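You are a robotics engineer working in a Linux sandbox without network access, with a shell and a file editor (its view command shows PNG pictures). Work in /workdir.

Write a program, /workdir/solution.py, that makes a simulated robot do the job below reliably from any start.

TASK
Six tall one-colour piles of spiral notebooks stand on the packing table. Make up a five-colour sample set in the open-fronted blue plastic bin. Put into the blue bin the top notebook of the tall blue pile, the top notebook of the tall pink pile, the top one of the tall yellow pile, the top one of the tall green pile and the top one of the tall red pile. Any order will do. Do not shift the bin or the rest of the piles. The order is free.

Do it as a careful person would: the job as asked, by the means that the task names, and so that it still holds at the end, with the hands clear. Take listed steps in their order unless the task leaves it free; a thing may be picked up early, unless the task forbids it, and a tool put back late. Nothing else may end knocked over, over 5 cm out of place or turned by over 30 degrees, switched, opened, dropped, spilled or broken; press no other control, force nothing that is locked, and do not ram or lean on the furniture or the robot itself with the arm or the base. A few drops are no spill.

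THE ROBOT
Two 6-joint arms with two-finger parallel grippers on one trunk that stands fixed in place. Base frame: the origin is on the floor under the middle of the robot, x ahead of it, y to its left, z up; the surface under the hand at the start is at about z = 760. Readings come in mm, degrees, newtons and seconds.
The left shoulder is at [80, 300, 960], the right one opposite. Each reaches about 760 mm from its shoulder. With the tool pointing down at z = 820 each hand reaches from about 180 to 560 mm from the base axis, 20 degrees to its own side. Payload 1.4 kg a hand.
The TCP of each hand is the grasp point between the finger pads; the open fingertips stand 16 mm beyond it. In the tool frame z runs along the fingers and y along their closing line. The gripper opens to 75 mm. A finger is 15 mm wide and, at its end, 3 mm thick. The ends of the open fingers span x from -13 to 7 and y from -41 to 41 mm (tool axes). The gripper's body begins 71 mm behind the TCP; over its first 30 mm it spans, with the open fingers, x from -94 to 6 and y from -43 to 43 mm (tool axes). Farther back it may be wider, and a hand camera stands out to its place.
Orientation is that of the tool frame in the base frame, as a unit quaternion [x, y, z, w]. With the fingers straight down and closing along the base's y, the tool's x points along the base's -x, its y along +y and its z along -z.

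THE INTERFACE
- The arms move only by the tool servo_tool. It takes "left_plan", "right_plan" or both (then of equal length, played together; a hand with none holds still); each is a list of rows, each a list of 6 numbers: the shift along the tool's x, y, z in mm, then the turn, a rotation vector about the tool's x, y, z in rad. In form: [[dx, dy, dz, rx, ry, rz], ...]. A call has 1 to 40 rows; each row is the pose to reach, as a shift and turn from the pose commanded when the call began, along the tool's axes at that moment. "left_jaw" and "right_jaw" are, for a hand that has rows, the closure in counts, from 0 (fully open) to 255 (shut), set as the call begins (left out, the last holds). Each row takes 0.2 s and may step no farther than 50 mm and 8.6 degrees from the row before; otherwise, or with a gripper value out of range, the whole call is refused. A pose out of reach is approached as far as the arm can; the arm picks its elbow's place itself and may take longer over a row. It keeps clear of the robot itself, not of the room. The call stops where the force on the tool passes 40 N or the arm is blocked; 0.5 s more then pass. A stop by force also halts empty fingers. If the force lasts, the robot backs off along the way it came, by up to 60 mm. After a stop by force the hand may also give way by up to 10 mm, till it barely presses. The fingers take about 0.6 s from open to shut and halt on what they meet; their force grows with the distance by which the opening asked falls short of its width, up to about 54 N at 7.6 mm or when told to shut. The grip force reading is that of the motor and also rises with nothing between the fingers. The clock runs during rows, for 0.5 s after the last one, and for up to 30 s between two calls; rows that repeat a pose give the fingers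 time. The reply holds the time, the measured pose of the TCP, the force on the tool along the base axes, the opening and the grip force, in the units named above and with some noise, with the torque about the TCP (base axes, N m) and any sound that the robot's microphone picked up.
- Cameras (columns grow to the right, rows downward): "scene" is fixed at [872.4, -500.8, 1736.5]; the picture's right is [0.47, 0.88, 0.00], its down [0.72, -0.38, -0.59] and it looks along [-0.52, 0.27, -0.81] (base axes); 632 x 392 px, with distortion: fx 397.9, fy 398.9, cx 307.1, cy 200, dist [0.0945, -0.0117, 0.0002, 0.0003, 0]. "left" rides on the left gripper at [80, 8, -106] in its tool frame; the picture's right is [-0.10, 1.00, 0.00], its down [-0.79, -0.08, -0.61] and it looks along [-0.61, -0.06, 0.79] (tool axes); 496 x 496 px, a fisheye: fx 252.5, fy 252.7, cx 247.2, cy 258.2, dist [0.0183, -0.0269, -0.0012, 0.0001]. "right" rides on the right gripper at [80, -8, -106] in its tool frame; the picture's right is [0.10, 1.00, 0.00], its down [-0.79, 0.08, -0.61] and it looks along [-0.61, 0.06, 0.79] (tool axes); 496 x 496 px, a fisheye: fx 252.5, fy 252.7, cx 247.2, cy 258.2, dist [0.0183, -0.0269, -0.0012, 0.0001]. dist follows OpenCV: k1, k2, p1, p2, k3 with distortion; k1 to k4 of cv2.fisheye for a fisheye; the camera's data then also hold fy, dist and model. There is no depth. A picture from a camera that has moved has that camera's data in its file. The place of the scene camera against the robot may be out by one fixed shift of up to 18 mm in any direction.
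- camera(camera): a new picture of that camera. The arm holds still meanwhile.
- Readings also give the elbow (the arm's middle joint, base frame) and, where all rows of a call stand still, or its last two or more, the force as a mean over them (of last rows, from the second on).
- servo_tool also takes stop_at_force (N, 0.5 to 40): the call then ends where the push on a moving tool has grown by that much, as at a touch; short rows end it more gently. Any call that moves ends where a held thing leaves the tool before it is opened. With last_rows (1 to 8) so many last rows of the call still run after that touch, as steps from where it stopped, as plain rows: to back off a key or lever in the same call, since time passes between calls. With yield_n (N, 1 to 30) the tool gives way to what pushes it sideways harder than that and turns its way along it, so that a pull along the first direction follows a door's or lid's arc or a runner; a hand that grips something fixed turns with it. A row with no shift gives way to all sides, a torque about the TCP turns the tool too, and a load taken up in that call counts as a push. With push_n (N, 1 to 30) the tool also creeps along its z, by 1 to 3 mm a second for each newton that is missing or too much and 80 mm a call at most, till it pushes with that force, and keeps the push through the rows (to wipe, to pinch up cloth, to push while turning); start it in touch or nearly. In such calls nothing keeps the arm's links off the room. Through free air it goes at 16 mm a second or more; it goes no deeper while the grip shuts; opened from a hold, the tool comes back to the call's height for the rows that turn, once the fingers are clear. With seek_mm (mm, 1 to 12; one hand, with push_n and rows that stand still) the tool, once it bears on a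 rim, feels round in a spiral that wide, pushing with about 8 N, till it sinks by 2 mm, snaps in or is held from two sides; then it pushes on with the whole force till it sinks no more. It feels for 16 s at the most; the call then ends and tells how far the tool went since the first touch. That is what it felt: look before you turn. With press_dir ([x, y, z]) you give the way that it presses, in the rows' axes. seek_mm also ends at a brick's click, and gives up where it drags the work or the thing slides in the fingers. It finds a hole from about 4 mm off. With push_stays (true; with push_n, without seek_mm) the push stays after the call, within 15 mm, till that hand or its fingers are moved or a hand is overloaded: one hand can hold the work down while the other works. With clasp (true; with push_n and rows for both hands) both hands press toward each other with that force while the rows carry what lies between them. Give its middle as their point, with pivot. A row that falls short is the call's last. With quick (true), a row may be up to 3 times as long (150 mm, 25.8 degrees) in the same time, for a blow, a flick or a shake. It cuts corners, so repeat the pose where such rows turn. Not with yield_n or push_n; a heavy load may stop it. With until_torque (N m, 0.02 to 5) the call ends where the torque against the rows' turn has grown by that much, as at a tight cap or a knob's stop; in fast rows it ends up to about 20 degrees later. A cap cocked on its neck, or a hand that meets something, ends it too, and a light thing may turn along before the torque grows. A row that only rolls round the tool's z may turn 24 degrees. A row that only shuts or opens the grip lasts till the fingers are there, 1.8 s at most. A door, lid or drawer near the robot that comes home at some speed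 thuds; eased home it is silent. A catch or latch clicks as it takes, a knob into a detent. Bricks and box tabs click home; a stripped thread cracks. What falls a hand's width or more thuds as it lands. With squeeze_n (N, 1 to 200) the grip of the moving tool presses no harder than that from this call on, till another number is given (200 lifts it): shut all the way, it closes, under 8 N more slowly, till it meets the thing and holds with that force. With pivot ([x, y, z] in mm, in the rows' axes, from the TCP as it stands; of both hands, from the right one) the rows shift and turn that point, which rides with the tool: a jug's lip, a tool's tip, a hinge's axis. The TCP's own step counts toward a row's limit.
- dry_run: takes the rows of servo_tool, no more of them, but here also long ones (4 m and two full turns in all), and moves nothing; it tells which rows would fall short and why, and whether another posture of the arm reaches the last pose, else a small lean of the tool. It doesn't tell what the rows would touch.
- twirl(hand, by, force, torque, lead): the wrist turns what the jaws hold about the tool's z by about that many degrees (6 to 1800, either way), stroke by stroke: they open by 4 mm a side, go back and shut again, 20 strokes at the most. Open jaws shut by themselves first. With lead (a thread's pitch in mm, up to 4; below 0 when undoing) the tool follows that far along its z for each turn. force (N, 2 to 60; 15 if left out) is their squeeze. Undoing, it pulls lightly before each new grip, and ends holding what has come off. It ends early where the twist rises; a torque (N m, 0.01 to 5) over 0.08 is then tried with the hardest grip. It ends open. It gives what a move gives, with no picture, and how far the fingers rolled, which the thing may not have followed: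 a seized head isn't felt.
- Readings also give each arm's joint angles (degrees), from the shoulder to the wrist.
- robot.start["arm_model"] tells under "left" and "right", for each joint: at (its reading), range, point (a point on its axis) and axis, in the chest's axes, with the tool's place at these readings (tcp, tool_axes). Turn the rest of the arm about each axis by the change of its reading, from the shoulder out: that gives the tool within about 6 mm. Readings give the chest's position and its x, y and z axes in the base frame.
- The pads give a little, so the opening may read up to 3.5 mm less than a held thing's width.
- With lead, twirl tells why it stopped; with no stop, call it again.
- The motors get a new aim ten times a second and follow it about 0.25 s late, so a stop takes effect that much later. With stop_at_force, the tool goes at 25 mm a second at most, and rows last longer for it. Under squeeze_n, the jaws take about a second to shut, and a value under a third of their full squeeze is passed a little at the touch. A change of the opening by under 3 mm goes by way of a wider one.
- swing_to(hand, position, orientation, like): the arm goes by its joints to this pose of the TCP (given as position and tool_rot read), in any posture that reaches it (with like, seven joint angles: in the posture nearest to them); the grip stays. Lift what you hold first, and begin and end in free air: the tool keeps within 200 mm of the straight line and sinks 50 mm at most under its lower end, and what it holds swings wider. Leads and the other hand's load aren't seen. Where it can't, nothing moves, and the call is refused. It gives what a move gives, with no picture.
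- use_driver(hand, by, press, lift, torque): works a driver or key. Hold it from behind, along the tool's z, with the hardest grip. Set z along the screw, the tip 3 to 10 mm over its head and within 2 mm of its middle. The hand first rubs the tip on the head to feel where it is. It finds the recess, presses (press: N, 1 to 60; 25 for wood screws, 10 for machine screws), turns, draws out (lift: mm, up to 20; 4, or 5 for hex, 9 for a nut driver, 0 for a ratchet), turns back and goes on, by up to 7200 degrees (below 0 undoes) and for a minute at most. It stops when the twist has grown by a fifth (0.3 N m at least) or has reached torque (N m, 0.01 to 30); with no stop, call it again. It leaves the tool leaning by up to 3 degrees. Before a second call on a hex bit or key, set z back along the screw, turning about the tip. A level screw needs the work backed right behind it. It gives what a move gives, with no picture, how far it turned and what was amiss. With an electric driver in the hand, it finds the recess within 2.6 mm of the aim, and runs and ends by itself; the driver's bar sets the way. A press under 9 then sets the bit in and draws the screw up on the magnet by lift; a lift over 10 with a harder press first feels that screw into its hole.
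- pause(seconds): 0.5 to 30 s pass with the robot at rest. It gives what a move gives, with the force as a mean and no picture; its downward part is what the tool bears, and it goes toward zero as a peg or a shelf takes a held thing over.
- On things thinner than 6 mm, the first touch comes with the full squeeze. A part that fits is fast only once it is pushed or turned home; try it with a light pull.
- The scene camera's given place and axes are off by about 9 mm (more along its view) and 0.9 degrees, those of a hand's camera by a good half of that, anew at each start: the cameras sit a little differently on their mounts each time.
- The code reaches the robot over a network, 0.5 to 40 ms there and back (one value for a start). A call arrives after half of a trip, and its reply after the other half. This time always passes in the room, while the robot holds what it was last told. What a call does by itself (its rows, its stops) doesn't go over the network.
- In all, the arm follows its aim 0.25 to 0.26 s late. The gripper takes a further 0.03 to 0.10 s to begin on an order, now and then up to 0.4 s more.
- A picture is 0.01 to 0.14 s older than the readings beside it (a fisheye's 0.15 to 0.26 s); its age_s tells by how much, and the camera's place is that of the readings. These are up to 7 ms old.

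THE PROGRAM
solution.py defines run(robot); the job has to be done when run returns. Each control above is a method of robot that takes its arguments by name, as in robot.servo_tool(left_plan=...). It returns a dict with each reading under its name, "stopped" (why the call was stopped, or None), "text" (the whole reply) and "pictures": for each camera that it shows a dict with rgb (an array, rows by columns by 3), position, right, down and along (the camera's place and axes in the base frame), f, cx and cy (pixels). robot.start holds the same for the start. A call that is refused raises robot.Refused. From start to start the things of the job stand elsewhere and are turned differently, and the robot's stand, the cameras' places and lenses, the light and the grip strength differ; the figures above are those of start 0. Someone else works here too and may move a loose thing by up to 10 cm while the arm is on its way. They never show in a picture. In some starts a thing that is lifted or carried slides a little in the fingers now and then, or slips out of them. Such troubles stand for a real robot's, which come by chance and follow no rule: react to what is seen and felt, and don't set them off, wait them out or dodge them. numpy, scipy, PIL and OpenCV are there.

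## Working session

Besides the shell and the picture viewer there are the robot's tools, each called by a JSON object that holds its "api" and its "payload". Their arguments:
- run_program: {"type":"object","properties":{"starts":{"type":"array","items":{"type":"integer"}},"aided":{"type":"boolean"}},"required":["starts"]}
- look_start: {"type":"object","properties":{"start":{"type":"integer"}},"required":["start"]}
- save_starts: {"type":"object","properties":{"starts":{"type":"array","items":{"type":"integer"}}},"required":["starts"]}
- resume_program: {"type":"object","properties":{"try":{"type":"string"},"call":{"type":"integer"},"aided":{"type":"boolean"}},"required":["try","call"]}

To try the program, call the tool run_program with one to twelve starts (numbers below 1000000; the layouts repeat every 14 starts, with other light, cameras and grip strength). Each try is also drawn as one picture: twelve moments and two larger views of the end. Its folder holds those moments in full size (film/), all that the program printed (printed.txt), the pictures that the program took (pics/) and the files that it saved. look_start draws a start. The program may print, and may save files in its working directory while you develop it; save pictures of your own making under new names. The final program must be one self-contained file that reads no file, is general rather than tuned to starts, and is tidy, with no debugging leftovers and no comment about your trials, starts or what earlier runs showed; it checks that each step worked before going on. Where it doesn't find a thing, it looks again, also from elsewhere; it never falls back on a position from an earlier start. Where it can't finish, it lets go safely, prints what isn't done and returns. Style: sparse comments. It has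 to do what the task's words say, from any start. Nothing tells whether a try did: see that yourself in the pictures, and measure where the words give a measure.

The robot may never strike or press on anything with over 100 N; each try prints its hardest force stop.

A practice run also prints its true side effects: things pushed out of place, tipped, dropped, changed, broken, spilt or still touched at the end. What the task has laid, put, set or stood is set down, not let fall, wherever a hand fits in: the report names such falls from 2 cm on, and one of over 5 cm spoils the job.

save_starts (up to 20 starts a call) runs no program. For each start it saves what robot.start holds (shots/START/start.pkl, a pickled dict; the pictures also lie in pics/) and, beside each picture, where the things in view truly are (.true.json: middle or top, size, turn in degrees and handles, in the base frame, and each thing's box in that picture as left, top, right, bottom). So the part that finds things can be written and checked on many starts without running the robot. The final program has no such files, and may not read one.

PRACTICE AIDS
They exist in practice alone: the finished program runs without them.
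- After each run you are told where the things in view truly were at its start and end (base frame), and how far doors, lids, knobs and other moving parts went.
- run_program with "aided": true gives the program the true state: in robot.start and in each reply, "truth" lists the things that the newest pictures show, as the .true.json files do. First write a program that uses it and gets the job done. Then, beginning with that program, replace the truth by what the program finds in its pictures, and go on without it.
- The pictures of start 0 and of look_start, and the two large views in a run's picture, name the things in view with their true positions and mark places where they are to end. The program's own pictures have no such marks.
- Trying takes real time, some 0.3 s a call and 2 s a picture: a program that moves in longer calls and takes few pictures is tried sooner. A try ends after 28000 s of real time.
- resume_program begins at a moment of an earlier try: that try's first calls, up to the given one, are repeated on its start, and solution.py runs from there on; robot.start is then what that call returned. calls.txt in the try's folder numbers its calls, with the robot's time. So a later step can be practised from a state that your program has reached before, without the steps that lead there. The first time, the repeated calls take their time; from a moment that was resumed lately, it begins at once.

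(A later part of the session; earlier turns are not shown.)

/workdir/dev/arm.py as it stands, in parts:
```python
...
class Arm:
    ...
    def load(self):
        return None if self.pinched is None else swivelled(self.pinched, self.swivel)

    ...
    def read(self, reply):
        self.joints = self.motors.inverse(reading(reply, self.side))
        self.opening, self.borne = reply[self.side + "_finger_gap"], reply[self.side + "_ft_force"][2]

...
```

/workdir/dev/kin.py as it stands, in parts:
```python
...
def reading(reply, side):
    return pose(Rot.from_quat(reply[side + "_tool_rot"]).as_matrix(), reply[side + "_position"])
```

```bash
cd /workdir/dev && cat see.py
```

```text
def sample(image, uv):
    flat = uv.reshape(-1, uv.shape[-2], 2).astype(np.float32)
    return cv2.remap(image, flat, None, cv2.INTER_LINEAR).reshape(uv.shape[:-1] + image.shape[2:])


def blur(image, sigma):
    return cv2.GaussianBlur(image.astype(np.float32), (0, 0), sigma)


def masked_blur(image, mask, sigma):
    return blur(image * mask, sigma) / np.maximum(blur(mask, sigma), 1e-3)


def sharpened(image):
    return image.astype(np.float32) - blur(image, 4)


def gradients(image):
    return cv2.Sobel(image, -1, 1, 0) / 8, cv2.Sobel(image, -1, 0, 1) / 8


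def off_hue(rgb, hue):
    """The degrees by which colours miss this hue, and their strength."""
    r, g, b = np.moveaxis(rgb, -1, 0)
    u, v = r - (g + b) / 2, 0.866 * (g - b)
    return np.abs((np.degrees(np.arctan2(v, u)) - hue + 180) % 360 - 180), np.hypot(u, v)


def tint(view, hue, core, rim):
    """How strongly each pixel shows this hue: fully within `core` degrees, not at all past `rim`."""
    rgb = blur(view.rgb, 0.5)
    off, strength = off_hue(rgb, hue)
    if view.burnt_tint:
        burnt = np.clip((np.median(rgb, -1) - 238) / 12, 0, 1) * np.minimum(strength / 15, 1)
        strength = np.maximum(strength, view.burnt_tint * burnt)
    return (strength * np.clip((rim - off) / (rim - core), 0, 1)).astype(np.float32)


def along_lines(lines, spacing):
    points, directions = [], []
    for a, b in np.array(lines, float):
        n = max(2, int(np.linalg.norm(b - a) / spacing))
        points.append(a + (b - a) * ((np.arange(n) + 0.5) / n)[:, None])
        directions.append(np.tile(unit(b - a), (n, 1)))
    return np.vstack(points), np.vstack(directions)


def with_normals(view, T, points, directions):
    """Pixels and image normals of edge points; T takes them to camera coordinates."""
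    uv = view.pixels(apply(T, points))
    t = view.pixels(apply(T, points + directions)) - uv
    return uv, t[:, ::-1] * [1, -1] / np.maximum(np.linalg.norm(t, axis=1, keepdims=True), 1e-9)


def flow(view, T, points):
    """Pixel motion of points for each mm and degree that their frame T moves."""
    base = view.pixels(apply(T, points))
    steps = np.diag([1, 1, 1] + [np.radians(1)] * 3) * 0.1
    return np.stack([(view.pixels(apply(T @ from_six(s), points)) - base) * 10 for s in steps], -1)


def moved(T, step):
    return T @ from_six(np.r_[step[:3], np.radians(step[3:])])


def offset(A, B):
    d = six(inv(A) @ B)
    return np.r_[d[:3], np.degrees(d[3:])]


def solve_step(J, residual, weight, drift, spread):
    """One Gauss-Newton step with a prior; `drift` is how far the pose has left the prior."""
    stiff = 1 / np.square(spread)
    H = (J.T * weight) @ J + np.diag(stiff)
    return np.linalg.solve(H, (J.T * weight) @ residual - stiff * drift)


def misfit(seen, drawn, use, gain, tolerance):
    """The drawn image's slope, its error and a weight that falls for outliers, at the pixels in use."""
    slope = np.stack([g[use] for g in gradients(drawn.astype(np.float32))], 1) / gain
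    error = (seen - drawn)[use] / gain
    return slope, error, 1 / (1 + (error / tolerance) ** 2)


def nearest_edge(response, uv, normals, reach):
    """Signed distance to the best edge along each normal, and its strength."""
    o = np.arange(-reach, reach + 0.01, 0.25)
    r = response(uv[:, None] + o[:, None] * normals[:, None], normals[:, None])
    j = (r * np.exp(-0.5 * (o / reach) ** 2)).argmax(1)
    return o[j], r[np.arange(len(j)), j] * (np.abs(o[j]) < reach)


class HandCamera:
    """Keeps the camera's true place on the gripper, found from the outline of the open fingers."""
    OUTER = [(4.7, 40.3, 16), (5.3, 44.6, -11.2), (6.3, 59.9, -51)]
    PAD_NEAR = [(4.3, 37.5, 16), (5.9, 40.6, -56)]
    PAD_FAR = [(-10.1, 37.4, 10.5), (-49.4, 39.8, -34.2)]

    def __init__(self, picture, tool):
        self.given = inv(tool) @ View(picture).T
        self.mount = self.given
        self.edges = []
        lines = np.array([self.OUTER[:2], self.OUTER[1:], self.PAD_NEAR, self.PAD_FAR])
        self.points, self.directions = along_lines(np.r_[lines, lines * [1, -1, 1]], 3.0)

    def response(self, uv, n):
        each = [np.linalg.norm(sample(gx, uv) * n[..., :1] + sample(gy, uv) * n[..., 1:], axis=-1)
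                for gx, gy in self.edges]
        return np.mean(np.sqrt(np.minimum(each, 1.0)), 0) ** 2

    def calibrate(self, view):
        self.edges.append(gradients(blur(np.sqrt(view.rgb + 8.0), 1.0)))
        T0 = inv(self.given)
        _, n = with_normals(view, T0, self.points, self.directions)
        grid = np.mgrid[-13.5:14:1.5, -13.5:14:1.5, -30:31:2.0].reshape(3, -1).T
        uv = view.pixels(apply(T0, self.points) + grid[:, None])
        T = shift(*grid[np.sqrt(self.response(uv, n[None])).mean(1).argmax()]) @ T0
        for reach in (4, 3, 2, 2, 2, 2):
            uv, n = with_normals(view, T, self.points, self.directions)
            miss, strength = nearest_edge(self.response, uv, n, reach)
            weight = np.minimum(strength / 0.3, 1) ** 2 / (1 + (miss / 0.8) ** 2)
            J = np.einsum("ni,nij->nj", n, flow(view, T, self.points))
            T = moved(T, solve_step(J, miss, weight, offset(T0, T), [8, 8, 8, 0.3, 0.3, 0.3]))
        self.mount = inv(T)

    def view(self, picture, tool, opening):
        view = View(picture)
        if opening > 74 and len(self.edges) < 5:
            self.calibrate(view)
        view.T = tool @ self.mount
        y, seen = opening / 2, inv(self.mount)
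        finger = np.array([(5, y - 1, 17), (5, y + 4, 17), (-10, y - 1, 12), (-65, y, -55), (7, y + 28, -58),
                           (7, y, -64), (-20, y + 28, -101)])
        body = np.array([(7, s * 62, z) for s in (-1, 1) for z in (-62, -85, -125)] + [(7, 0, -62), (0, 0, -150)])
        pinched = np.array([(30, 6, 0), (30, -6, 0), (-70, 6, 0), (-70, -6, 0), (70, 9, 135), (70, -9, 135)])
        hidden = np.zeros(view.rgb.shape[:2], np.uint8)
        for part in [finger, finger * [1, -1, 1], body] + [pinched] * (opening < 2 * THICK):
            cv2.fillConvexPoly(hidden, cv2.convexHull(view.pixels(apply(seen, part)).astype(np.int32)), 1)
        rows, columns = np.indices(hidden.shape)
        hidden[np.hypot(columns - view.c[0], rows - view.c[1]) > 1.07 * view.f[0]] = 1
        view.free = 1.0 - cv2.dilate(hidden, np.ones((5, 5), np.uint8)).astype(np.float32)
        return view


# A notebook's frame: x from the label end to the far end, y away from the spiral, origin on the cover.
BOOK_LOW, BOOK_HIGH = np.array([-62.5, -35.0, -8.0]), np.array([62.5, 41.0, 0.0])
LENGTH, THICK = 125.0, 8.0
HUES = {"blue": (196, 16, 26), "pink": (325, 17, 26), "yellow": (53, 9, 20), "green": (134, 18, 45),
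        "red": (5, 14, 22)}
DARK_HUES = {"blue": 209, "pink": 334, "yellow": 50, "green": 140, "red": 0, "purple": 290}


def cover_colour(view, book):
    """Names a cover's colour by its darkest spots, whose hue glare does not shift."""
    uv = view.project(apply(book, np.mgrid[-59:60:2.0, -24:38:2.0, 0:1].reshape(3, -1).T))[None]
    spots = sample(view.rgb, uv)[sample(view.free, uv) > 0.5].astype(float)
    dark = np.median(spots[np.argsort(spots.sum(1))[:len(spots) // 10]], 0)
    return min(DARK_HUES, key=lambda colour: off_hue(dark, DARK_HUES[colour])[0])


def cover_print(face):
    """The front (1) or back (-1) at 4 px a mm in three layers: the card, the teeth at its ends and the label."""
    card, teeth, label = np.ones((304, 500), np.float32), *np.zeros((2, 304, 500), np.float32)

    def px(x, y):
        return int(round(4 * (x + 62.5))), int(round(4 * (y + 35)))

    for y, end in product(np.arange(-35, 40, 7.6), (-1, 1)):
        cv2.fillConvexPoly(teeth, np.array([px(62.5 * end, y), px(54.5 * end, y + 3.8), px(62.5 * end, y + 7.6)]), 1)
    for x in np.arange(-56.5, 58, 6.27):
        cv2.circle(card, px(x, -30.7), 5, 0.05, -1)
        cv2.line(card, px(x, -30.7), px(x + 1, -35), 0.15, 4)
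    if face > 0:
        cv2.rectangle(label, px(-26, -18), px(0, 31), 1, 3)
        cv2.rectangle(label, px(-21.8, -11), px(-13.2, 23.5), 0.5, -1)
        cv2.rectangle(label, px(-7.6, -13), px(-4.6, 25.5), 0.3, -1)
    else:
        cv2.rectangle(label, px(-48.5, -17), px(-30.5, 26), 1.1, -1)
        cv2.rectangle(label, px(-45.5, 8), px(-38.5, 23), 0.6, -1)
    return blur(np.dstack([card, teeth * card, label]), 1.5)


PRINTS, LABELS = {face: cover_print(face) for face in (1, -1)}, {1: (-13, 6), -1: (-38, 5)}


def mixes(colour, face):
    """How much of its hue each layer adds, and how much brighter than the card it is, which holds in glare too."""
    dark_label = colour == "yellow" and face > 0
    return np.float32([[1, -0.2, -0.2], [0, -1, -0.8]] if dark_label else [[1, -0.2, -0.8], [0, -0.5, 1]])


def fit_notebook(view, colour, guess, spread, scales=(2.0, 1.6, 1.2, 0.8), face=1):
    """Aligns a drawn notebook's outline and print with the picture; gives its pose and the agreement (0 to 1)."""
    camera, (hue, core, rim), (hue_mix, ink_mix) = inv(view.T), HUES[colour], mixes(colour, face)
    corners = np.array([(x, y, 0) for x in (-62.5, 0, 62.5) for y in (-35, 41)])
    uv = view.project(apply(guess, corners))
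    zoom = min(1.0, np.ptp(uv, axis=0).max() / 110)
    low = np.maximum(uv.min(0) - 26 * zoom, 0).astype(int)
    high = np.minimum(uv.max(0) + 26 * zoom, view.rgb.shape[1::-1]).astype(int)
    if (high - low).min() < 16 or np.ptp(uv, axis=0).max() > 330:
        return guess, 0.0
    window = np.s_[low[1]:high[1], low[0]:high[0]]
    seen, free = tint(view, hue, core + 7, rim + 7)[window], view.free[window]
    bright = np.log(view.rgb[window].mean(-1) + 20)
    fine = np.stack(np.meshgrid(*[np.arange(a, b, 0.5) - 0.25 for a, b in zip(low, high)]), -1)
    rays = view.rays(fine).reshape(fine.shape[:2] + (3,)).astype(np.float32)

    def halve(image):
        return cv2.resize(image.astype(np.float32), seen.shape[::-1], interpolation=cv2.INTER_AREA)

    def draw(T):
        eye = inv(camera @ T).astype(np.float32)
        d = rays @ eye[:3, :3].T + 1e-9
        a, b = (BOOK_LOW - eye[:3, 3]).astype(np.float32) / d, (BOOK_HIGH - eye[:3, 3]).astype(np.float32) / d
        enter, leave = np.minimum(a, b).max(-1), np.maximum(a, b).min(-1)
        hit = (enter < leave) & (enter > 0)
        spot = np.clip(eye[:3, 3] + d * np.where(hit, enter, np.abs(b[..., 2]))[..., None], BOOK_LOW, BOOK_HIGH)
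        cover = hit & (spot[..., 2] > -0.01)
        on_print = np.clip(4 * (spot - BOOK_LOW)[..., :2] - 0.5, 0, [499, 303])
        layers = halve(cover[..., None] * sample(PRINTS[face], on_print))
        return layers @ hue_mix, layers, halve(hit), halve(spot)

    def centred(T):
        shade, layers, solid, spot = draw(T)
        pad, match = int(24 * zoom), 0
        whole = cv2.dilate((solid > 0.5).astype(np.uint8), np.ones((3, 3), np.uint8)) * free
        label = (layers[..., 0] > 0.95) * (np.abs(spot[..., :2] - LABELS[face]) < [19, 29]).all(-1) * free
        for image, drawn, mask, share in ((seen, shade, whole, 1.0),
                                          (sharpened(bright), sharpened(layers @ ink_mix), label, 0.5)):
            wide = np.pad(blur(image, 1.2), pad, mode="edge")
            alike = cv2.matchTemplate(wide, blur(drawn, 1.2), cv2.TM_CCOEFF_NORMED, mask=mask)
            match = match + share * np.where(np.abs(alike) <= 1, alike, 0)
        row, column = np.unravel_index(match.argmax(), match.shape)
        J = flow(view, camera @ T, corners)[..., :3].mean(0)
        return T @ shift(*np.linalg.pinv(J) @ [column - pad, row - pad])

    T = centred(guess) if scales[0] > 1.5 else guess
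    past_spiral = (inv(guess) @ view.T)[1, 3] < -35
    for scale in scales:
        sigma = max(0.7, scale * zoom)
        target = blur(seen, np.sqrt(sigma ** 2 - 0.4))
        for _ in range(4):
            shade, layers, solid, spot = draw(T)
            distance = cv2.distanceTransform((solid < 0.5).astype(np.uint8), cv2.DIST_L2, 3)
            use = (distance < 1 + sigma) & (free > 0.5)
            inner = blur((layers[..., 0] > 0.95) * (spot[..., 1] > -26) * free, 1.2) > 0.9
            if inner.sum() < 100:
                return T, 0.0
            outside = (distance > 1.5 * sigma) * free
            behind = np.minimum(masked_blur(seen, outside, 2 * sigma), np.median(seen[shade > 0.5])) * (1 - solid)
            u, v = spot[..., 0] / 60, spot[..., 1] / 40
            wired = past_spiral * layers[..., 0] * np.clip((-29.5 - spot[..., 1]) / 1.5, 0, 1)
            light = [shade, solid, layers[..., 1], layers[..., 2], shade * u, shade * v]
            if scale < 1.5:
                light += [shade * u * u, shade * u * v, shade * v * v, wired, wired * u]
            light = [blur(k, sigma) for k in light]
            A, rest = np.stack([k[use] for k in light], 1), (target - blur(behind, sigma))[use]
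            damping = np.diag(np.r_[1e-3, len(A) * np.array([0.02, 0.004, 0.001]), np.ones(len(light) - 4)])
            gain = np.linalg.solve(A.T @ A + damping, A.T @ rest)
            if gain[0] < 12:
                return T, 0.0
            model = sum(g * k for g, k in zip(gain, light)) + blur(behind, sigma)
            ink, drawn = (masked_blur(k, inner, sigma) - masked_blur(k, inner, 3 * sigma)
                          for k in (bright, blur(layers @ ink_mix, 0.6)))
            contrast = ink[inner].std() / max(drawn[inner].std(), 1e-6) + 1e-9
            tolerance, emphasis = (0.35, 1.5) if scale > 1.5 else (0.15, 2.2)
            misfits = [misfit(target, model, use, gain[0], tolerance),
                       misfit(ink, contrast * drawn, inner, contrast / emphasis, 0.25 * emphasis)]
            slope, error, weight = map(np.concatenate, zip(*misfits))
            J = -np.einsum("ni,nij->nj", slope, flow(view, camera @ T, np.r_[spot[use], spot[inner]]))
            T = moved(T, 1.3 * solve_step(J, error, weight / (0.3 * sigma) ** 2, offset(guess, T), spread))
    detail = [(k - blur(k, 4 * sigma))[use] for k in (target, model)]
    outline, printed = np.nan_to_num([np.corrcoef(*detail)[0, 1], np.corrcoef(ink[inner], drawn[inner])[0, 1]])
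    return T, float((outline + printed) / 2 * min(1.0, 1.3 * (solid * free).sum() / solid.sum()))


def notebook_places(view, colour, plane, radius, headings, count, face=1):
    """The likeliest poses of a cover about the origin of a plane, from the picture laid flat on that plane."""
    step, size = 2.5, int(2 * (radius + 85) / 2.5)
    art = cv2.resize(PRINTS[face] @ mixes(colour, face)[0], (50, 30), interpolation=cv2.INTER_AREA)
    art = blur(np.pad(art, 3), 0.8)
    seen = tint(view, *HUES[colour]) * view.free
    grid = (np.indices((size, size))[::-1].transpose(1, 2, 0) - (size - 1) / 2) * step
    found = []
    for heading in headings:
        T = plane @ spin(UP, heading)
        flat = blur(sample(seen, view.project(apply(T, np.dstack([grid, 0 * grid[..., 0]])))), 0.8)
        match = cv2.matchTemplate(flat, art, cv2.TM_CCOEFF_NORMED)
        match *= np.clip(cv2.matchTemplate(flat, art, cv2.TM_CCORR) / art.sum() / 70, 0, 1)
        peaks = (match == cv2.dilate(match, np.ones((9, 9), np.uint8))) & (match > 0.3)
        for row, column in np.argwhere(peaks):
            x, y = grid[row, column] + (np.array(art.shape[::-1]) - 1) / 2 * step
            found.append((match[row, column], T @ shift(x, y - 3, 0)))
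    best = []
    for score, T in sorted(found, key=lambda f: -f[0]):
        if all(gap(T, other)[0] > 14 or gap(T, other)[1] > 25 for _, other in best):
            best.append((score, T))
            if len(best) == count:
                break
    return best


def end_of_strip(image, corner, inward, stations):
    """The change in colour across the end of a strip, and how rough the strip is short of it."""
    line = corner[:, None] + inward[:, None] * np.array(stations)[:, None]
    beside = 1.5 * inward[:, None, ::-1] * [1, -1]
    change = np.linalg.norm(np.diff(sample(image, np.stack([line - beside, line + beside])), axis=2), axis=-1)
    return change[..., 0].min(0), change[..., 1:].mean((0, 2))


def edge_on_scores(view, books):
    """How well each pose explains a held notebook, which shows as a long even strip and a stub by the fingers."""
    image = np.log(blur(view.rgb, 0.8) + 12)
    spiral_shows = apply(inv(books[0]), view.T[:3, 3])[1] < 0
    near, far, half = (-38.0, 41.0, 5.0) if spiral_shows else (41.0, -35.0, 4.0)
    droops = np.arange(-21, 21.1, 1.5)
    strips = np.array([[[(-52, near, 0.1 * droop + z), (62.5, near, droop + z)] for z in (-4 - half, -4 + half)]
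                       for droop in droops])
    stubs = np.array([[(x, far, z), (x, far + 10 * np.sign(near), z)]
                      for x in np.arange(-66.5, -48) for z in (-6, -4, -2)])

    def contrast(uv, step):
        return np.linalg.norm(sample(image, uv + step) - sample(image, uv - step), axis=-1)

    def strip_score(book):
        start, tip = np.moveaxis(view.project(apply(book, strips)), 2, 0)
        run, across = (tip - start).mean(1), 1.8 * unit(tip[:, 1] - tip[:, 0])[:, None, None]
        rims = start[:, :, None] + (tip - start)[:, :, None] * np.linspace(0, 1, 50)[:, None]
        shade = sample(image, rims.mean(1))
        shade -= np.median(shade[:, :16], 1, keepdims=True)
        even = np.exp(-shade.var(-1) / 0.12 ** 2 - (shade.mean(-1) / 0.7) ** 2)
        shown = (even * np.minimum(contrast(rims, across) / 0.25, 1).mean(1)).mean(-1)
        last = tip[:, :, None] - unit(run)[:, None, None] * np.arange(2, 15, 2)[:, None]
        flanks = np.log(np.minimum(contrast(last, across).mean(-1), 0.6) + 0.05).mean(-1)
        step, rough = end_of_strip(image, tip.mean(1), -unit(run), (-3, 2, 6, 10, 14))
        ending = 1.4 * np.log(np.minimum(step, 0.6) + 0.05) - np.log(rough + 0.1) + 1.1 * flanks
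        return (np.linalg.norm(run, axis=1) * (shown - 0.72) / 13 + ending - np.log1p((droops / 5) ** 2)).max()

    def stub_score(book):
        corner, inner = np.moveaxis(view.project(apply(book, stubs)), 1, 0)
        step, rough = end_of_strip(image, corner, unit(inner - corner), (-2, 2, 6, 10, 14))
        return (np.log((np.minimum(step, 0.5) + 0.03) / (rough + 0.12)) - ((stubs[:, 0, 0] + 58) / 9) ** 2).max()

    return np.array([strip_score(book) + stub_score(book) for book in books])


# The bin's frame: x from the open front to the back wall, origin under the middle of its floor.
BIN_LONG, BIN_WIDE, BIN_TALL, BIN_LIP, BIN_FLOOR = 116.5, 73.5, 125.0, 65.0, 4.0
BIN_HUE, BENCH = (224, 9, 17), 760.0


def bin_walls():
    a, b, h = BIN_LONG, BIN_WIDE, BIN_TALL
    walls = [[(-a, s * b, 0), (a, s * b, 0), (a, s * b, h), (-a, s * b, h)] for s in (-1, 1)]
    walls += [[(x, -b, 0), (x, b, 0), (x, b, z), (x, -b, z)] for x, z in ((a, h), (-a, BIN_LIP))]
    return np.array(walls + [[(-a, -b, 0), (a, -b, 0), (a, b, 0), (-a, b, 0)]], float)


def bin_outline(view, T):
    walls = bin_walls()
    t = np.linspace(0, 1, 8, endpoint=False)[:, None]
    rims = walls[:, :, None] + (np.roll(walls, -1, 1) - walls)[:, :, None] * t
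    mask = np.zeros(view.rgb.shape[:2], np.uint8)
    for rim in view.project(apply(T, rims.reshape(len(walls), -1, 3))):
        cv2.fillPoly(mask, [np.round(np.clip(rim, -2000, 2000) * 8).astype(np.int32)], 1, shift=3)
    return mask.astype(np.float32)


def bin_colours(view):
    """How much each pixel looks like the bin's plastic, and how much like a coloured cover."""
    bright = blur(view.rgb, 0.5).max(-1) + 25
    blue = np.clip((tint(view, *BIN_HUE) / bright - 0.07) / 0.18, 0, 1)
    disc = cv2.getStructuringElement(cv2.MORPH_ELLIPSE, (11, 11) if view.fisheye else (3, 3))
    blue = cv2.morphologyEx(blue.astype(np.float32), cv2.MORPH_CLOSE, disc)
    cover = np.clip((tint(view, 0, 180, 181) / bright - 0.2) / 0.15, 0, 1) * (1 - blue)
    return blue, cover.astype(np.float32)


def bin_agreement(view, blue, cover, T):
    """Share of the drawn bin that is blue, less the share of its surround that is blue too."""
    mask = bin_outline(view, T)
    width = 2 * int(np.sqrt(mask.sum()) / 14) + 3
    ring = (cv2.dilate(mask, np.ones((width, width), np.uint8)) - mask) * view.free
    mask *= view.free * (1 - 0.8 * cover)
    if mask.sum() < 400:
        return 0.0
    return float((blue * mask).sum() / mask.sum() - (blue * ring).sum() / max(ring.sum(), 1))


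def fit_bin(view, blue, guess, spread, reaches):
    """Draws the bin's outline onto the blue in the picture; gives its pose and the share of outline met."""
    walls = bin_walls()[:4]
    points, directions = along_lines([(w[i - 1], w[i]) for w in walls for i in range(4)], 5.0)
    points[:, 2] -= BIN_TALL / 2
    gx, gy = gradients(blur(blue, 1.0))
    clear = cv2.erode(view.free, np.ones((5, 5), np.uint8), borderValue=0)
    up, camera = shift(0, 0, BIN_TALL / 2), inv(view.T)
    T, met = guess @ up, 0.0

    def response(uv, n):
        return -(sample(gx, uv) * n[..., 0] + sample(gy, uv) * n[..., 1]) * sample(clear, uv)

    for reach in reaches:
        mask = bin_outline(view, T @ inv(up))
        uv, n = with_normals(view, camera @ T, points, directions)
        outward = sample(mask, uv - 2.5 * n) - sample(mask, uv + 2.5 * n)
        use = (np.abs(outward) > 0.8) & (sample(clear, uv) > 0.99)
        if use.sum() < 20:
            return guess, 0.0
        n = n[use] * np.sign(outward[use])[:, None]
        miss, strength = nearest_edge(response, uv[use], n, reach)
        weight = np.clip(strength / 0.15, 0, 1) / (1 + (miss / max(1.0, reach / 2.5)) ** 2) / max(2.0, reach / 2) ** 2
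        J = np.einsum("ni,nij->nj", n, flow(view, camera @ T, points[use]))
        T = moved(T, solve_step(J, miss, weight, offset(guess @ up, T), spread))
        met = np.mean((strength > 0.06) & (np.abs(miss) < 2))
    return T @ inv(up), float(met)


def best_bin(view, guesses, spread, rough=(24, 18, 12, 8, 5, 4, 3, 3)):
    """Fits the bin from each guess; gives the best pose and its score (0 to 1)."""
    blue, cover = bin_colours(view)
    best = None, 0.0
    for guess in guesses:
        T, _ = fit_bin(view, blue, guess, spread, rough)
        T, met = fit_bin(view, blue, T, spread, (8, 5, 4, 3, 3))
        score = np.sqrt(met) * bin_agreement(view, blue, cover, T)
        if score > best[1]:
            best = T, score
    return best


def blue_spots(view):
    """Where on the bench the largest blue patches of a picture would stand."""
    blue = (bin_colours(view)[0] * view.free > 0.5).astype(np.uint8)
    solid = cv2.dilate(cv2.morphologyEx(blue, cv2.MORPH_OPEN, np.ones((3, 3), np.uint8)), np.ones((7, 7), np.uint8))
    _, _, stats, middles = cv2.connectedComponentsWithStats(solid)
    largest = [i for i in 1 + np.argsort(-stats[1:, cv2.CC_STAT_AREA])[:3] if stats[i, cv2.CC_STAT_AREA] > 800]
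    return [view.on_level(middles[i], BENCH + BIN_TALL / 2)[0] * [1, 1, 0] + BENCH * UP for i in largest]


def area_in_bin(view, colour, bin_):
    """Square centimetres of this cover colour that show within the bin."""
    grid = np.mgrid[-110:111:4.0, -68:69:4.0, 25:26].reshape(3, -1).T
    uv = view.project(apply(bin_, grid))[None]
    strength = tint(view, *HUES[colour]) / (blur(view.rgb, 0.5).max(-1) + 25)
    return 0.16 * float((sample(strength * view.free, uv) > 0.33).sum())
```

```bash
cd /workdir/dev && sed -n 325,375p job.py; ls ..; ls ../runs 2>/dev/null | tail -20
```

```text
            if pushed[0] < 3.5:
                break
            book = book @ shift(min(pushed[0], 6))
        arm.way_out.insert(0, poses.under)
        arm.settle(poses.shut, 3, step=8)
        arm.grip(255)
        note("gap", arm.opening)
        if arm.opening > THICK and not arm.holds():
            arm.grip(0)
            raise Setback("the fingers met more than one notebook")
        arm.way_out = [poses.lifted, poses.away]
        if not arm.holds():
            raise Setback("the fingers missed the notebook")
        self.tried[colour].pop()
        self.lifted_from[colour] = sighting
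        arm.pinched, arm.swivel = hold(grasp), 0
        arm.way_in = [arm.kin.inverse(T) for T in pick_poses(book @ shift(-16), grasp)]
        return arm

    def lift(self, colour):
        for _ in range(LIFTS):
            arm = self.pinch(colour)
            with reported(colour):
                arm.withdraw()
            held(arm, "away")
            if arm.holds():
                return arm
        raise Setback("the notebook keeps slipping out of the fingers")

    def put_back(self, arm):
        """Returns the notebook to its pile, as straight as the arm's reach allows."""
        for share in (1, 0.5, 0):
            poses = Pick(*[swivelled(arm.kin.forward(q), share * arm.swivel) for q in arm.way_in])
            if min(map(arm.kin.margin, poses)) > 2:
                break
        self.travel(arm, poses.away)
        arm.settle(poses.lifted, 4)
        arm.settle(poses.shut, 3, step=8)
        arm.grip(0)
        arm.pinched, arm.way_out = None, [poses.under, poses.before, poses.above]

    def placing(self, arm, bin_, favoured=None):
        lean, poses, _ = best_place(arm.kin, bin_, self.stack, arm.load, self.boxes(), favoured=favoured)
        if poses is None:
            raise Setback("this hand does not get into the bin")
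        note(lean, len(poses.lay))
        return lean, poses

    def laying(self, arm, bin_, grip):
        return best_lay(arm.kin, bin_, self.stack, grip, self.boxes())

dev
pics
runs
shots
solution.py
start0
tmp
037_start1
037_start2
038_start1
038_start2
039_start157
040_start1
041_start2
042_start2
043_start2
044_start2
045_start159
046_start159
047_start159
048_start159
049_start10
049_start13
049_start3
049_start5
049_start6
049_start7
```

```bash
cd /workdir/dev && cat arm.py; cat t112.py; cat mm.py; cat t23.py; cat dbg.py
```

```text
class Setback(Exception):
    """A step did not work out."""


def jaw_for(opening):
    return round(255 * (1 - opening / 75))


class Arm:
    """Follows the commanded joints (`aim`) and the measured ones (`joints`); soft joints keep the two apart."""

    def __init__(self, robot, side):
        self.robot, self.side = robot, side
        self.motors, self.kin = Kinematics(side), Kinematics(side)
        self.read(robot.start)
        self.aim, self.sag = self.joints, np.zeros(6)
        self.camera = HandCamera(robot.start["pictures"][side], self.now)
        self.camera.view(robot.start["pictures"][side], self.now, self.opening)
        self.sightings, self.way_out = [], []
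        self.pinched, self.swivel, self.way_in = None, 0, None

    @property
    def now(self):
        return self.kin.forward(self.joints)

    @property
    def load(self):
        return None if self.pinched is None else swivelled(self.pinched, self.swivel)

    @property
    def lag(self):
        return self.aim - self.joints

    @property
    def friction(self):
        """Degrees by which each joint trails its aim while it turns, on top of its sag."""
        reach = np.linalg.norm((self.now[:3, 3] - self.kin.foot)[:2])
        return np.array([0.17, 0.2 + 0.001 * reach, 0.3, 0.25, 0.15, 0.2])

    @property
    def rest(self):
        return self.kin.forward(np.array([30 if self.side == "left" else -30, -5, 95, 60, 0, 0]))

    def lookout(self, yaw):
        return self.kin.forward(np.array([yaw if self.side == "left" else -yaw, 0, 82, 82, 0, 0]))

    def read(self, reply):
        self.joints = self.motors.inverse(reading(reply, self.side))
        self.opening, self.borne = reply[self.side + "_finger_gap"], reply[self.side + "_ft_force"][2]

    def play(self, path, jaw=None, **options):
        for first in range(0, len(path), 40):
            part = np.clip(path[first:first + 40], Kinematics.LOW + 0.5, Kinematics.HIGH - 0.5)
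            start, before = inv(self.motors.forward(self.aim)), self.joints
            last_step = part[-1] - np.vstack([self.aim, part])[-3:][0]
            rows = [six(start @ self.motors.forward(q)).tolist() for q in part]
            order = {self.side + "_plan": rows} | ({} if jaw is None else {self.side + "_jaw": jaw})
            try:
                reply = self.robot.servo_tool(**order, **options)
            except self.robot.Refused as refusal:
                raise Setback(f"the {self.side} arm refused a move: {refusal}") from None
            self.read(reply)
            self.aim = self.joints if reply["stopped"] else part[-1]
            turned = self.joints - before
            self.sag = np.where((np.abs(turned) > 0.3) & (turned * last_step > 0),
                                self.lag - self.friction * np.sign(turned),
                                np.clip(self.sag, self.lag - self.friction, self.lag + self.friction))
            if reply["stopped"]:
                raise Setback(f"the {self.side} arm {reply['stopped']}")
            if self.load is not None and jaw is None and not self.holds():
                self.pinched = None
                raise Setback("the notebook has left the fingers")

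    def grip(self, jaw, rows=4, **options):
        self.play([self.aim] * rows, jaw, **options)

    def holds(self):
        return 5 < self.opening < 13.5

    def glide(self, *goals, step=20.0, lag=None, jaw=None):
        """Straight lines through the goals, with the aim ahead of each joint by as much as it will trail."""
        lag = self.lag if lag is None else lag
        q, friction, path = self.aim - lag, self.friction, []
        for start, goal in zip((self.kin.forward(q),) + goals, goals):
            far, angle = gap(start, goal)
            rows = int(max(far / step, angle / 5)) + 1
            for row in range(1, rows + 1):
                change = self.kin.inverse(between(start, goal, row / rows)) - q
                lag = lag + (self.sag + friction * np.sign(change) - lag) * (1 - np.exp(-np.abs(change) / 0.2))
                q = q + change
                path.append(q + lag)
        self.play(path + path[-1:], jaw)

    def settle(self, goal, within, step=20.0, tries=4):
        for _ in range(tries):
            if max(gap(self.now, goal)) < within:
                return
            self.glide(goal, step=step)
            if gap(self.now, goal)[0] > 14:
                break
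        if gap(self.now, goal)[0] > within + 5:
            raise Setback(f"the {self.side} arm does not get where it should")

    def bear_down(self, force, most):
        """Lowers the aim step by step until the upward force reads this much; gives the mm that it took."""
        sunk = 0
        while sunk < most and self.borne < force:
            self.play([self.kin.inverse(shift(0, 0, -2) @ self.kin.forward(self.aim))] * 2)
            sunk += 2
        return sunk

    def travel(self, goal, boxes):
        self.withdraw()
        balls = OPEN_HAND if self.load is None else loaded_hand(self.load)
        for rise in (0, 30, 40):
            if rise:
                self.glide(shift(0, 0, rise) @ self.now)
            path = route(self.kin, self.joints, self.kin.inverse(goal), balls, boxes)
            if path is not None:
                return self.play(np.array(path + path[-1:]) + self.lag)
        raise Setback(f"the {self.side} arm has no clear way")

    def withdraw(self):
        """Leaves a tight spot by the way laid out for that, and opens a hand that holds nothing."""
        way, self.way_out = self.way_out, []
        if not self.holds():
            self.pinched = None
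        if way:
            self.glide(*way, step=15)
        if self.load is None and self.opening < 70:
            self.grip(0)

    def look(self):
        picture = self.robot.camera(camera=self.side)["pictures"][self.side]
        self.joints = self.motors.inverse(View(picture).T @ inv(self.camera.given))
        return self.camera.view(picture, self.now, self.opening)

    def swivel_in(self, view):
        """The held notebook's swivel; it counts as unchanged unless another one fits the picture clearly better."""
        angles = np.arange(-24, 45)
        change = np.abs(angles - self.swivel)
        scores = edge_on_scores(view, [self.now @ inv(swivelled(self.pinched, deg)) for deg in angles])
        best = np.argmax(scores + 2.0 * (change < 5) + 1.3 * (change > 11))
        note("grip", angles[best], angles[scores.argmax()], float(scores.max() - scores[change < 5].max()))
        return self.swivel if change[best] < 5 else angles[best]

    def learn(self, seen, expected, spread):
        """Refits the joints' bias to things seen where they are roughly known; gives `seen` under the new bias."""
        relative = inv(self.now) @ seen
        self.sightings.append((self.joints, relative, expected, spread))

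        def misses(bias):
            each = [offset(known, self.motors.forward(q + bias) @ T) / s for q, T, known, s in self.sightings]
            return np.concatenate(each + [bias / 3])

        self.kin.bias = least_squares(misses, self.kin.bias, bounds=(-8, 8), loss="soft_l1").x
        return self.now @ relative
__name__='x'; exec(open('t23.py').read())
L=pickle.load(open('../runs/045_start159/log.pkl','rb'))
looks=[r['pictures']['left'] for k,r in L if k=='look' and 'left' in r['pictures']]
import glob
print([j for j,p in enumerate(looks) if p["position"][1]>480])
cam=None; ims=[]
tool=None
for n,(k,r) in enumerate(L):
    if k=='start': tool=reading(r,'left')
    if k=='look' and 'left' in r['pictures']:
        pic=r['pictures']['left']
        if cam is None: cam=HandCamera(pic,tool); given=cam.given
        T=View(pic).T@inv(given); v=cam.view(pic,T,op if 'op' in globals() else 75)
        if any(pic is looks[j] for j in (19,20,21)):
            b,f,s=fallen_notebook(v,'red',[(shift(614,505,LYING),150)],[CHEST])
            print(n,T[:3,3],op,f,s,b is not None and (b[:3,3],heading_of(b),tilt(b)))
            if b is None: continue
            im=big(v,3); draw(im,v,b,BOOK_E+[((-26,-18,0),(-26,31,0)),((0,-18,0),(0,31,0)),((-26,-18,0),(0,-18,0)),((-26,31,0),(0,31,0))],(0,255,0),3)
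            u=(v.project(b[:3,3])*3).astype(int); ims.append(im[u[1]-260:u[1]+260,u[0]-300:u[0]+300])
    if k=='move' and r['side']=='left': op=r['left_finger_gap']
cv2.imwrite('../tmp/m.png',np.hstack(ims))
import sys,glob
from PIL import Image
run=sys.argv[1]; fs=sorted(glob.glob('../runs/%s/pics/*.png'%run)); idx=[int(a) for a in sys.argv[2].split(',')]
n=min(3,len(idx)); W=Image.new('RGB',(496*n,496*((len(idx)+n-1)//n)))
for k,i in enumerate(idx): W.paste(Image.open(fs[i]).convert('RGB'),(496*(k%n),496*(k//n)))
W.save('../tmp/m.png'); print([fs[i][-14:] for i in idx])
import sys,glob
exec(open('kin.py').read()+open('cam.py').read()+open('see.py').read()+open('plan.py').read()+open('fall.py').read()+open('arm.py').read()+open('job.py').read()+open('util.py').read())
def mk(d):
    v=View.__new__(View); v.__dict__=dict(d); v.free=v.free.astype(np.float32)
def mk(d):
    v=View.__new__(View); v.__dict__=dict(d); v.free=v.free.astype(np.float32)
    if 'burnt_tint' not in d: v.burnt_tint=0.0; v.rgb=balanced(v.rgb)
    return v
if __name__=='__main__':
  for f in sorted(glob.glob('../tmp/fits_*.pkl'))[int(sys.argv[1])::2]:
    line=f[-12:-4]
    for o in pickle.load(open(f,'rb')):
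        kind='L' if o['guess'][2,3]<850 else 'O' if o['arg']==250 else 'A' if o['call']=='notebook_near' else 'f'
        if kind in 'LO': continue
        T,s=globals()[o['call']](mk(o['view']),o['colour'],o['guess'],o['arg']); d=np.linalg.norm(apply(T,NEAR_EDGE)-apply(o['T'],NEAR_EDGE))
        line+=(' |'+o['colour'][0] if kind=='A' else '')+' %2.0f'%(100*s)+('(%2.0f,%.0fmm)'%(100*o['score'],d) if d>1.5 or abs(s-o['score'])>0.04 else '')
    print(line)


import pickle, traceback, time
np.set_printoptions(precision=1, suppress=True, linewidth=200)
LOG = []; WALL=[0,0]; T0=time.time()
def note(*a):
    print(file=open('notes.txt','a'), *[('%.2f' % x if isinstance(x, float) else tuple(x) if isinstance(x, tuple) else x) for x in a], flush=True)
def held(arm, tag):
    arm.look(); r = LOG[-1][1]
    for u in r.get('truth', []):
        if u['name'] == 'spiral notebook' and 10 < u['tilt'] < 170 and np.linalg.norm(apply(inv(arm.now), u['centre'])) < 130: note('  true', tag, u['centre'], u['tilt'], u['foot_top_z'], apply(inv(arm.now), u['centre']))
class Spy:
    def __init__(self, robot): self.robot, self.start, self.Refused = robot, robot.start, robot.Refused
    def servo_tool(self, **k):
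        t=time.time(); r = self.robot.servo_tool(**k); WALL[0]+=time.time()-t; LOG.append(('move', dict({a: b for a, b in r.items() if a != 'pictures'}, order=k)))
        for a in r:
            if 'reach' in a or 'sound' in a or 'heard' in a: note('!!', r['t'], a, r[a])
        if r['stopped']: note('!! STOP', r['t'], r['stopped'])
        return r
    def camera(self, **k):
        t=time.time(); r = self.robot.camera(**k); WALL[1]+=time.time()-t; LOG.append(('look', r))
        for u in r.get('truth', []):
            if u['name'] == 'parts bin':
                key = (u['centre'], u['yaw'])
                if key != getattr(self, 'bin', None): note('  true bin', key)
                self.bin = key
        return r
_play = Arm.play
def play(self, *a, **k):
    try: return _play(self, *a, **k)
    finally: LOG[-1][1].update(aim=self.aim, joints=self.joints, side=self.side)
Arm.play = play
_run = run
def run(robot):
    spy = Spy(robot)
    try: _run(spy)
    except Exception as e:
        note(traceback.format_exc()); print(repr(e))
        for c in ('scene', 'left', 'right'): spy.camera(camera=c)
    note('wall', time.time()-T0, WALL, time.process_time())
    pickle.dump([('start', robot.start)] + LOG, open('log.pkl', 'wb'))
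```

```bash
cd /workdir/dev && cat ../runs/049_start10/printed.txt | head -20; grep -n -i -A12 "choose" ../runs/049_start10/notes.txt | sed -n 1,140p | cut -c1-170; ls ../runs/049_start10/pics | wc -l
```

```text
yellow: the notebook shows in a new place each time
green: practice drop
green: the notebook does not show in the bin
yellow: lost sight of the notebook
green: the notebook is no longer on its pile
yellow: lost sight of the notebook
Not seen in the bin: yellow
4:choose right (-1, 25, 0) 4.77
5-   way 0.88 0.79 0.32
6-bin 0.88 [32.8 16.8  6.9  1.6 -1.1  1. ]
7-   bias [-0.1  1.5 -0.1 -2.8 -0.8  0.7] [ 0.   0.   0.7  0.2  0.1 -0. ]
8:choose right (-1, 25, 0) 4.77
9-above blue right (-1, 25, 0) 0.76 [  4.5 -13.4  -4.6  -1.   -1.    2.6]
10-   bias [ 0.3  1.8 -0.5 -2.8 -0.6  1.3] [ 4.6 -9.5 -3.6 -0.5 -1.1  2.7] [ 427.6 -523.1  908.4]
11-sight 0.81 [-1.9 -0.5 -0.6  0.1  0.3  0.6]
12-before [ 2.   1.8 -1.6 -0.5  0.5 -0.7]
13-sight 0.80 [ 1.3  2.1 -1.6  0.2  0.3 -0.2]
14-edge [-1.2  0.6 -0.3 -0.1 -0.   0.1]
15-sight 0.79 [ 0.1  1.2 -1.4  0.1  0.1  0.2]
16-under [ 0.1  1.  -1.2] [ 0.3 -0.2 -0.   0.3 -0.1 -0.1]
17-gap 8.00
18-  true away [385.0, -490.0, 987.0] 26 [953.0, 1020.0] [-4.   2.3 61.3]
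19-(-1, 0, 66, 1, 0) 5
20-   way 0.88 0.79 0.41
--
36:choose right (-1, 25, 0) 4.40
37-above pink right (-1, 25, 0) 0.74 [-3.6  3.5 -3.7 -0.5 -0.9  3.2]
38-   bias [-0.1  1.7 -0.7 -2.5 -0.9  1.2] [-2.7  2.3 -3.6 -0.4 -0.9  3. ] [ 504.5 -451.8  908.4]
39-sight 0.78 [-2.6 -1.2 -1.9 -0.   0.8  0.5]
40-before [-0.6 -1.6 -0.2 -0.2  0.4 -0.3]
41-sight 0.81 [ 1.2  0.8 -0.7 -0.   0.1 -0.2]
42-edge [-0.4  0.9  0.6 -0.2 -0.1 -0.1]
43-sight 0.78 [ 0.3  0.9 -0.6  0.1  0.1 -0. ]
44-under [ 0.3  0.9 -0.4] [ 1.2  0.  -0.6 -0.1 -0.1 -0.3]
45-gap 8.00
46-  true away [461.0, -423.0, 986.0] 27 [951.0, 1021.0] [-3.3  1.1 63. ]
47-(-1, 0, 74, 1, 0) 8
48-   way 0.91 0.84 0.54
--
64:choose right (-1, 25, 0) 3.77
65-above yellow right (-1, 25, 0) 0.71 [ -4.5  -7.6 -17.5   2.8  -1.2  -7.2]
66-   bias [-0.1  1.6 -0.7 -2.4 -1.2  0.8] [ -4.6  -6.9 -17.4   2.6  -1.2  -7. ] [ 582.9 -366.8  894.6]
67-WEAK 0.69 [-3.5 -1.2  0.2  0.2 -0.2  1. ]
68-sight 0.72 [-2.6 -0.3 -0.5  0.5  0.   1.3]
69-before [ 1.1 -0.3 -0.9  0.1 -0.   0.2]
70-WEAK 0.55 [-2.3 -3.6  3.3 -1.6 -1.2 -1.8]
71-sight 0.68 [  5.4   7.6 -12.    0.9   8.1   1.6]
72-edge [-0.6  0.2  0.4 -0.2  0.1 -0. ]
73-WEAK 0.70 [-1.5 -2.1  6.4 -0.  -6.  -1. ]
74-sight 0.74 [-3.4 -4.4  9.2 -0.8 -7.6 -1.8]
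75-edge [-0.3 -1.2 -1.4 -0.  -0.4  0.2]
76-WEAK 0.51 [-6.9 -6.2  6.4 -1.9 -2.1 -1.7]
--
80:choose right (-1, 25, 0) 3.77
81-above green right (-1, 25, 0) 0.71 [ 2.2 17.1  0.7 -4.5 -3.2  2.7]
82-   bias [-0.3  1.5 -0.6 -2.5 -1.3  0.9] [ 3.5 16.1  0.8 -4.3 -3.1  2.5] [ 667.7 -279.1  912.8]
83-sight 0.81 [-0.1 -3.7 -0.9  0.8  1.6  0.2]
84-before [-1.5 -1.5 -1.7 -0.2  0.2  0.2]
85-sight 0.79 [-0.3  0.9  0.5  0.1  0.3  0.3]
86-edge [-0.4 -1.2  0.4 -0.4 -0.2 -0.3]
87-sight 0.78 [-3.   1.7 -0.9 -0.4  0.2  0.3]
88-under [-3.   1.3 -0.7] [-0.6 -1.2 -0.2 -0.2 -0.2  0.2]
89-gap 8.00
90-  true away [628.0, -245.0, 996.0] 26 [961.0, 1032.0] [-5.4 -3.3 60.2]
91-(-1, 0, 74, 1, 0) 9
92-!! 244.80 heard thud
--
108:choose right (-1, 20, 20) 10.28
109-above red right (-1, 20, 20) 0.80 [6.9 3.6 5.7 0.5 0.4 3.5]
110-   bias [-0.3  1.8 -0.9 -2.4 -1.2  1. ] [6.6 3.7 5.1 0.5 0.4 3.5] [ 745.3 -206.3  917.1]
111-sight 0.77 [-1.2 -1.4  0.6 -0.4 -0.6 -0. ]
112-before [-0.  -1.1 -0.9  0.3  0.3  0. ]
113-sight 0.76 [-0.7  2.6  0.4  0.4 -0.1  0. ]
114-edge [-1.2 -0.   0.1  0.1 -0.1  0.3]
115-sight 0.74 [ 2.1  0.  -1.3 -0.1  0.  -0.4]
116-under [ 2.1  0.4 -1.3] [ 1.6  0.5 -0.   0.1  0.5 -0.6]
117-gap 8.00
118-  true away [702.0, -179.0, 1002.0] 20 [975.0, 1030.0] [18.2 -8.5 62.1]
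119-(-1, 0, 58, 1, 0) 2
120-   way 0.83 0.76 1.39
--
136:choose right (-1, 35, 0) 9.88
137-above yellow right (-1, 35, 0) 0.73 [ 1.8 -0.6  0.8  1.7 -2.  -0.4]
138-   bias [-0.3  2.1 -1.3 -2.2 -1.3  0.9] [ 1.8 -0.8  0.6  1.5 -1.9 -0.3] [ 583.6 -368.7  895.2]
139-WEAK 0.60 [-2.4 -0.4 -1.7  0.1  0.9  0.5]
140-sight 0.60 [-2.4 -0.4 -1.7  0.1  0.9  0.5]
141-SETBACK yellow lost sight of the notebook
142:choose right (-1, 25, 0) 3.13
143-above green right (-1, 25, 0) 0.74 [ 21.7   2.3 -12.8  -1.3  -1.3   2. ]
144-   bias [-0.2  1.9 -1.1 -2.2 -1.2  1.1] [ 20.8   2.8 -11.9  -1.2  -1.4   2. ] [ 683.9 -292.6  900.9]
145-sight 0.79 [-0.4 -3.6 -0.9  0.3  0.3 -0.4]
146-before [ 0.6  1.  -0.3  0.3  0.3 -0.4]
147-sight 0.79 [ 0.1  0.9 -0.6  0.   0.2  0.1]
148-edge [-0.7  0.6 -0.1 -0.3 -0.3 -0.3]
149-again 21.77 -11.98
150-SETBACK green the notebook is no longer on its pile
151:choose right (-1, 35, 0) 14.20
152-above yellow right (-1, 35, 0) 0.73 [-1.6  0.5  0.6  2.  -0.7  0.7]
153-   bias [-0.2  2.  -1.1 -2.2 -1.3  1. ] [-1.4  0.3  0.5  1.9 -0.6  0.7] [ 582.8 -367.5  895.7]
154-WEAK 0.68 [-1.5 -0.7 -1.4 -0.1 -0.7 -0.3]
155-sight 0.68 [-1.5 -0.7 -1.4 -0.1 -0.7 -0.3]
156-before [-0.  -0.5 -2.2 -0.4 -0.1 -0.3]
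157-WEAK 0.67 [ 1.   0.9  0.2  0.1 -0.1 -0.2]
158-sight 0.69 [ 1.5  1.7 -0.7  0.3  0.4  0.1]
159-edge [-0.7 -1.2  0.9 -0.  -0.1  0.2]
160-WEAK 0.58 [-0.7 -1.1  0.2 -0.3 -1.9 -1.9]
161-sight 0.58 [-0.7 -1.1  0.2 -0.3 -1.9 -1.9]
162-SETBACK yellow lost sight of the notebook
163-fallen -1 0.83 (array([ 597.2, -197.2,  759.6]), -21, 5)
140
```

```bash
cd /workdir/dev && cat util.py | head -40; cat > t120.py <<'EOF'
__name__='x'; exec(open('t23.py').read())
import pickle
L=pickle.load(open('../runs/049_start10/log.pkl','rb'))
given={}
n=0
for k,r in L:
    if k=='start': tool={s:reading(r,s) for s in ('left','right')}
    if k=='look':
        for s,p in r['pictures'].items():
            if s=='right' and np.linalg.norm(np.array(p['position'][:2])-[500,-330])<170: print(n,r['t'] if 't' in r else None,np.round(p['position']),[ (u['centre'],u['yaw'],u['tilt']) for u in r.get('truth',[]) if u['name']=='spiral notebook' and 'yellow' in str(u)][:1])
        n+=1
print(L[5][1].get('truth',[None])[0] if 'truth' in L[5][1] else L[0][1]['truth'][0])
EOF
python3 t120.py 2>&1 | cut -c1-220 | head -70
```

```text
import pickle, json, sys
from mont import mont
np.set_printoptions(precision=1,suppress=True,linewidth=200)
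def box_edges(size):
    s=np.array(size)/2; E=[]
    for ax in range(3):
        o=[i for i in range(3) if i!=ax]
        for a in (-1,1):
            for b in (-1,1):
                p=np.zeros(3); p[o[0]]=a*s[o[0]]; p[o[1]]=b*s[o[1]]; q=p.copy(); p[ax]=-s[ax]; q[ax]=s[ax]; E.append((p,q))
    return E
def draw(im,view,T,edges,col,k=1):
    for p,q in edges:
        uv=(view.project(apply(T,np.linspace(p,q,12)))+0.5)*k-0.5
        cv2.polylines(im,[np.round(np.clip(uv,-1e4,1e4)*16).astype(np.int32)],False,col,1,cv2.LINE_AA,4)
def big(view,k): return cv2.resize(view.rgb[:,:,::-1],None,fx=k,fy=k,interpolation=cv2.INTER_CUBIC)
def truthT(t): return pose(turn(UP,t['yaw']),t['centre'])
def loadpic(f):
    p=json.load(open(f+'.json')); p['rgb']=cv2.imread(f+'.png')[:,:,::-1].copy(); return p
BOOK_E=[(np.array(a)+[0,3,-4],np.array(b)+[0,3,-4]) for a,b in box_edges([125,76,8])]
def BIN_E(): return [(w[i-1],w[i]) for w in bin_walls()[:4] for i in range(4)]
def truth(i):
    th=json.load(open(f'../shots/{i}/pics/000_scene.true.json'))['things']
    b=[t for t in th if t['name']=='parts bin'][0]
    nb=[t for t in th if t['name']=='spiral notebook'][:5]
    B={c:pose(turn(UP,t['yaw']-90),np.array(t['centre'])+[0,0,4]) for c,t in zip(['blue','pink','yellow','red','green'],nb)}
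    return B,pose(turn(UP,b['yaw']+90),b['centre'][:2]+[760])
LAY=[0,1,2,3,5,6,7,8,9,10,12,13]
1 None [ 387. -224. 1150.] []
7 None [ 370. -242. 1137.] []
8 None [ 384. -236. 1026.] []
9 None [ 386. -238.  988.] []
10 None [ 364. -231. 1132.] []
16 None [ 395. -227. 1151.] []
17 None [ 414. -223. 1046.] []
18 None [ 416. -230. 1011.] []
19 None [ 397. -223. 1143.] []
20 None [ 375. -313. 1081.] []
21 None [ 380. -304.  968.] []
22 None [ 390. -319.  966.] []
23 None [ 403. -333.  976.] []
24 None [ 395. -319.  966.] []
25 None [ 446. -206. 1090.] []
26 None [ 473. -203.  997.] []
27 None [ 483. -224. 1000.] []
28 None [ 496. -238. 1001.] []
29 None [ 460. -192. 1089.] []
30 None [ 398. -226. 1148.] []
31 None [ 394. -228. 1186.] []
32 None [ 410. -218. 1228.] []
34 None [ 538. -182.  984.] []
35 None [ 550. -194.  982.] []
36 None [ 564. -207.  983.] []
37 None [ 521. -167. 1063.] []
38 None [ 367. -269. 1094.] []
39 None [ 375. -266.  999.] []
40 None [ 379. -265.  962.] []
41 None [ 359. -267. 1085.] []
42 None [ 381. -307. 1078.] []
43 None [ 392. -312.  983.] []
44 None [ 456. -206. 1094.] []
45 None [ 483. -230.  983.] []
46 None [ 494. -245.  984.] []
47 None [ 384. -304. 1080.] []
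48 None [ 390. -317.  987.] []
49 None [ 402. -328.  982.] []
50 None [ 417. -344.  983.] []
52 None [ 505. -308.  965.] []
53 None [ 509. -293.  920.] []
54 None [ 510. -295.  863.] []
56 None [ 518. -299.  972.] []
57 None [ 524. -296.  931.] []
58 None [ 523. -292.  882.] []
{'name': 'spiral notebook', 'centre': [417.0, -523.0, 906.0], 'size': [82.0, 125.0, 12.0], 'yaw': 45.0, 'tilt': 1, 'foot_top_z': [899.0, 913.0]}
```

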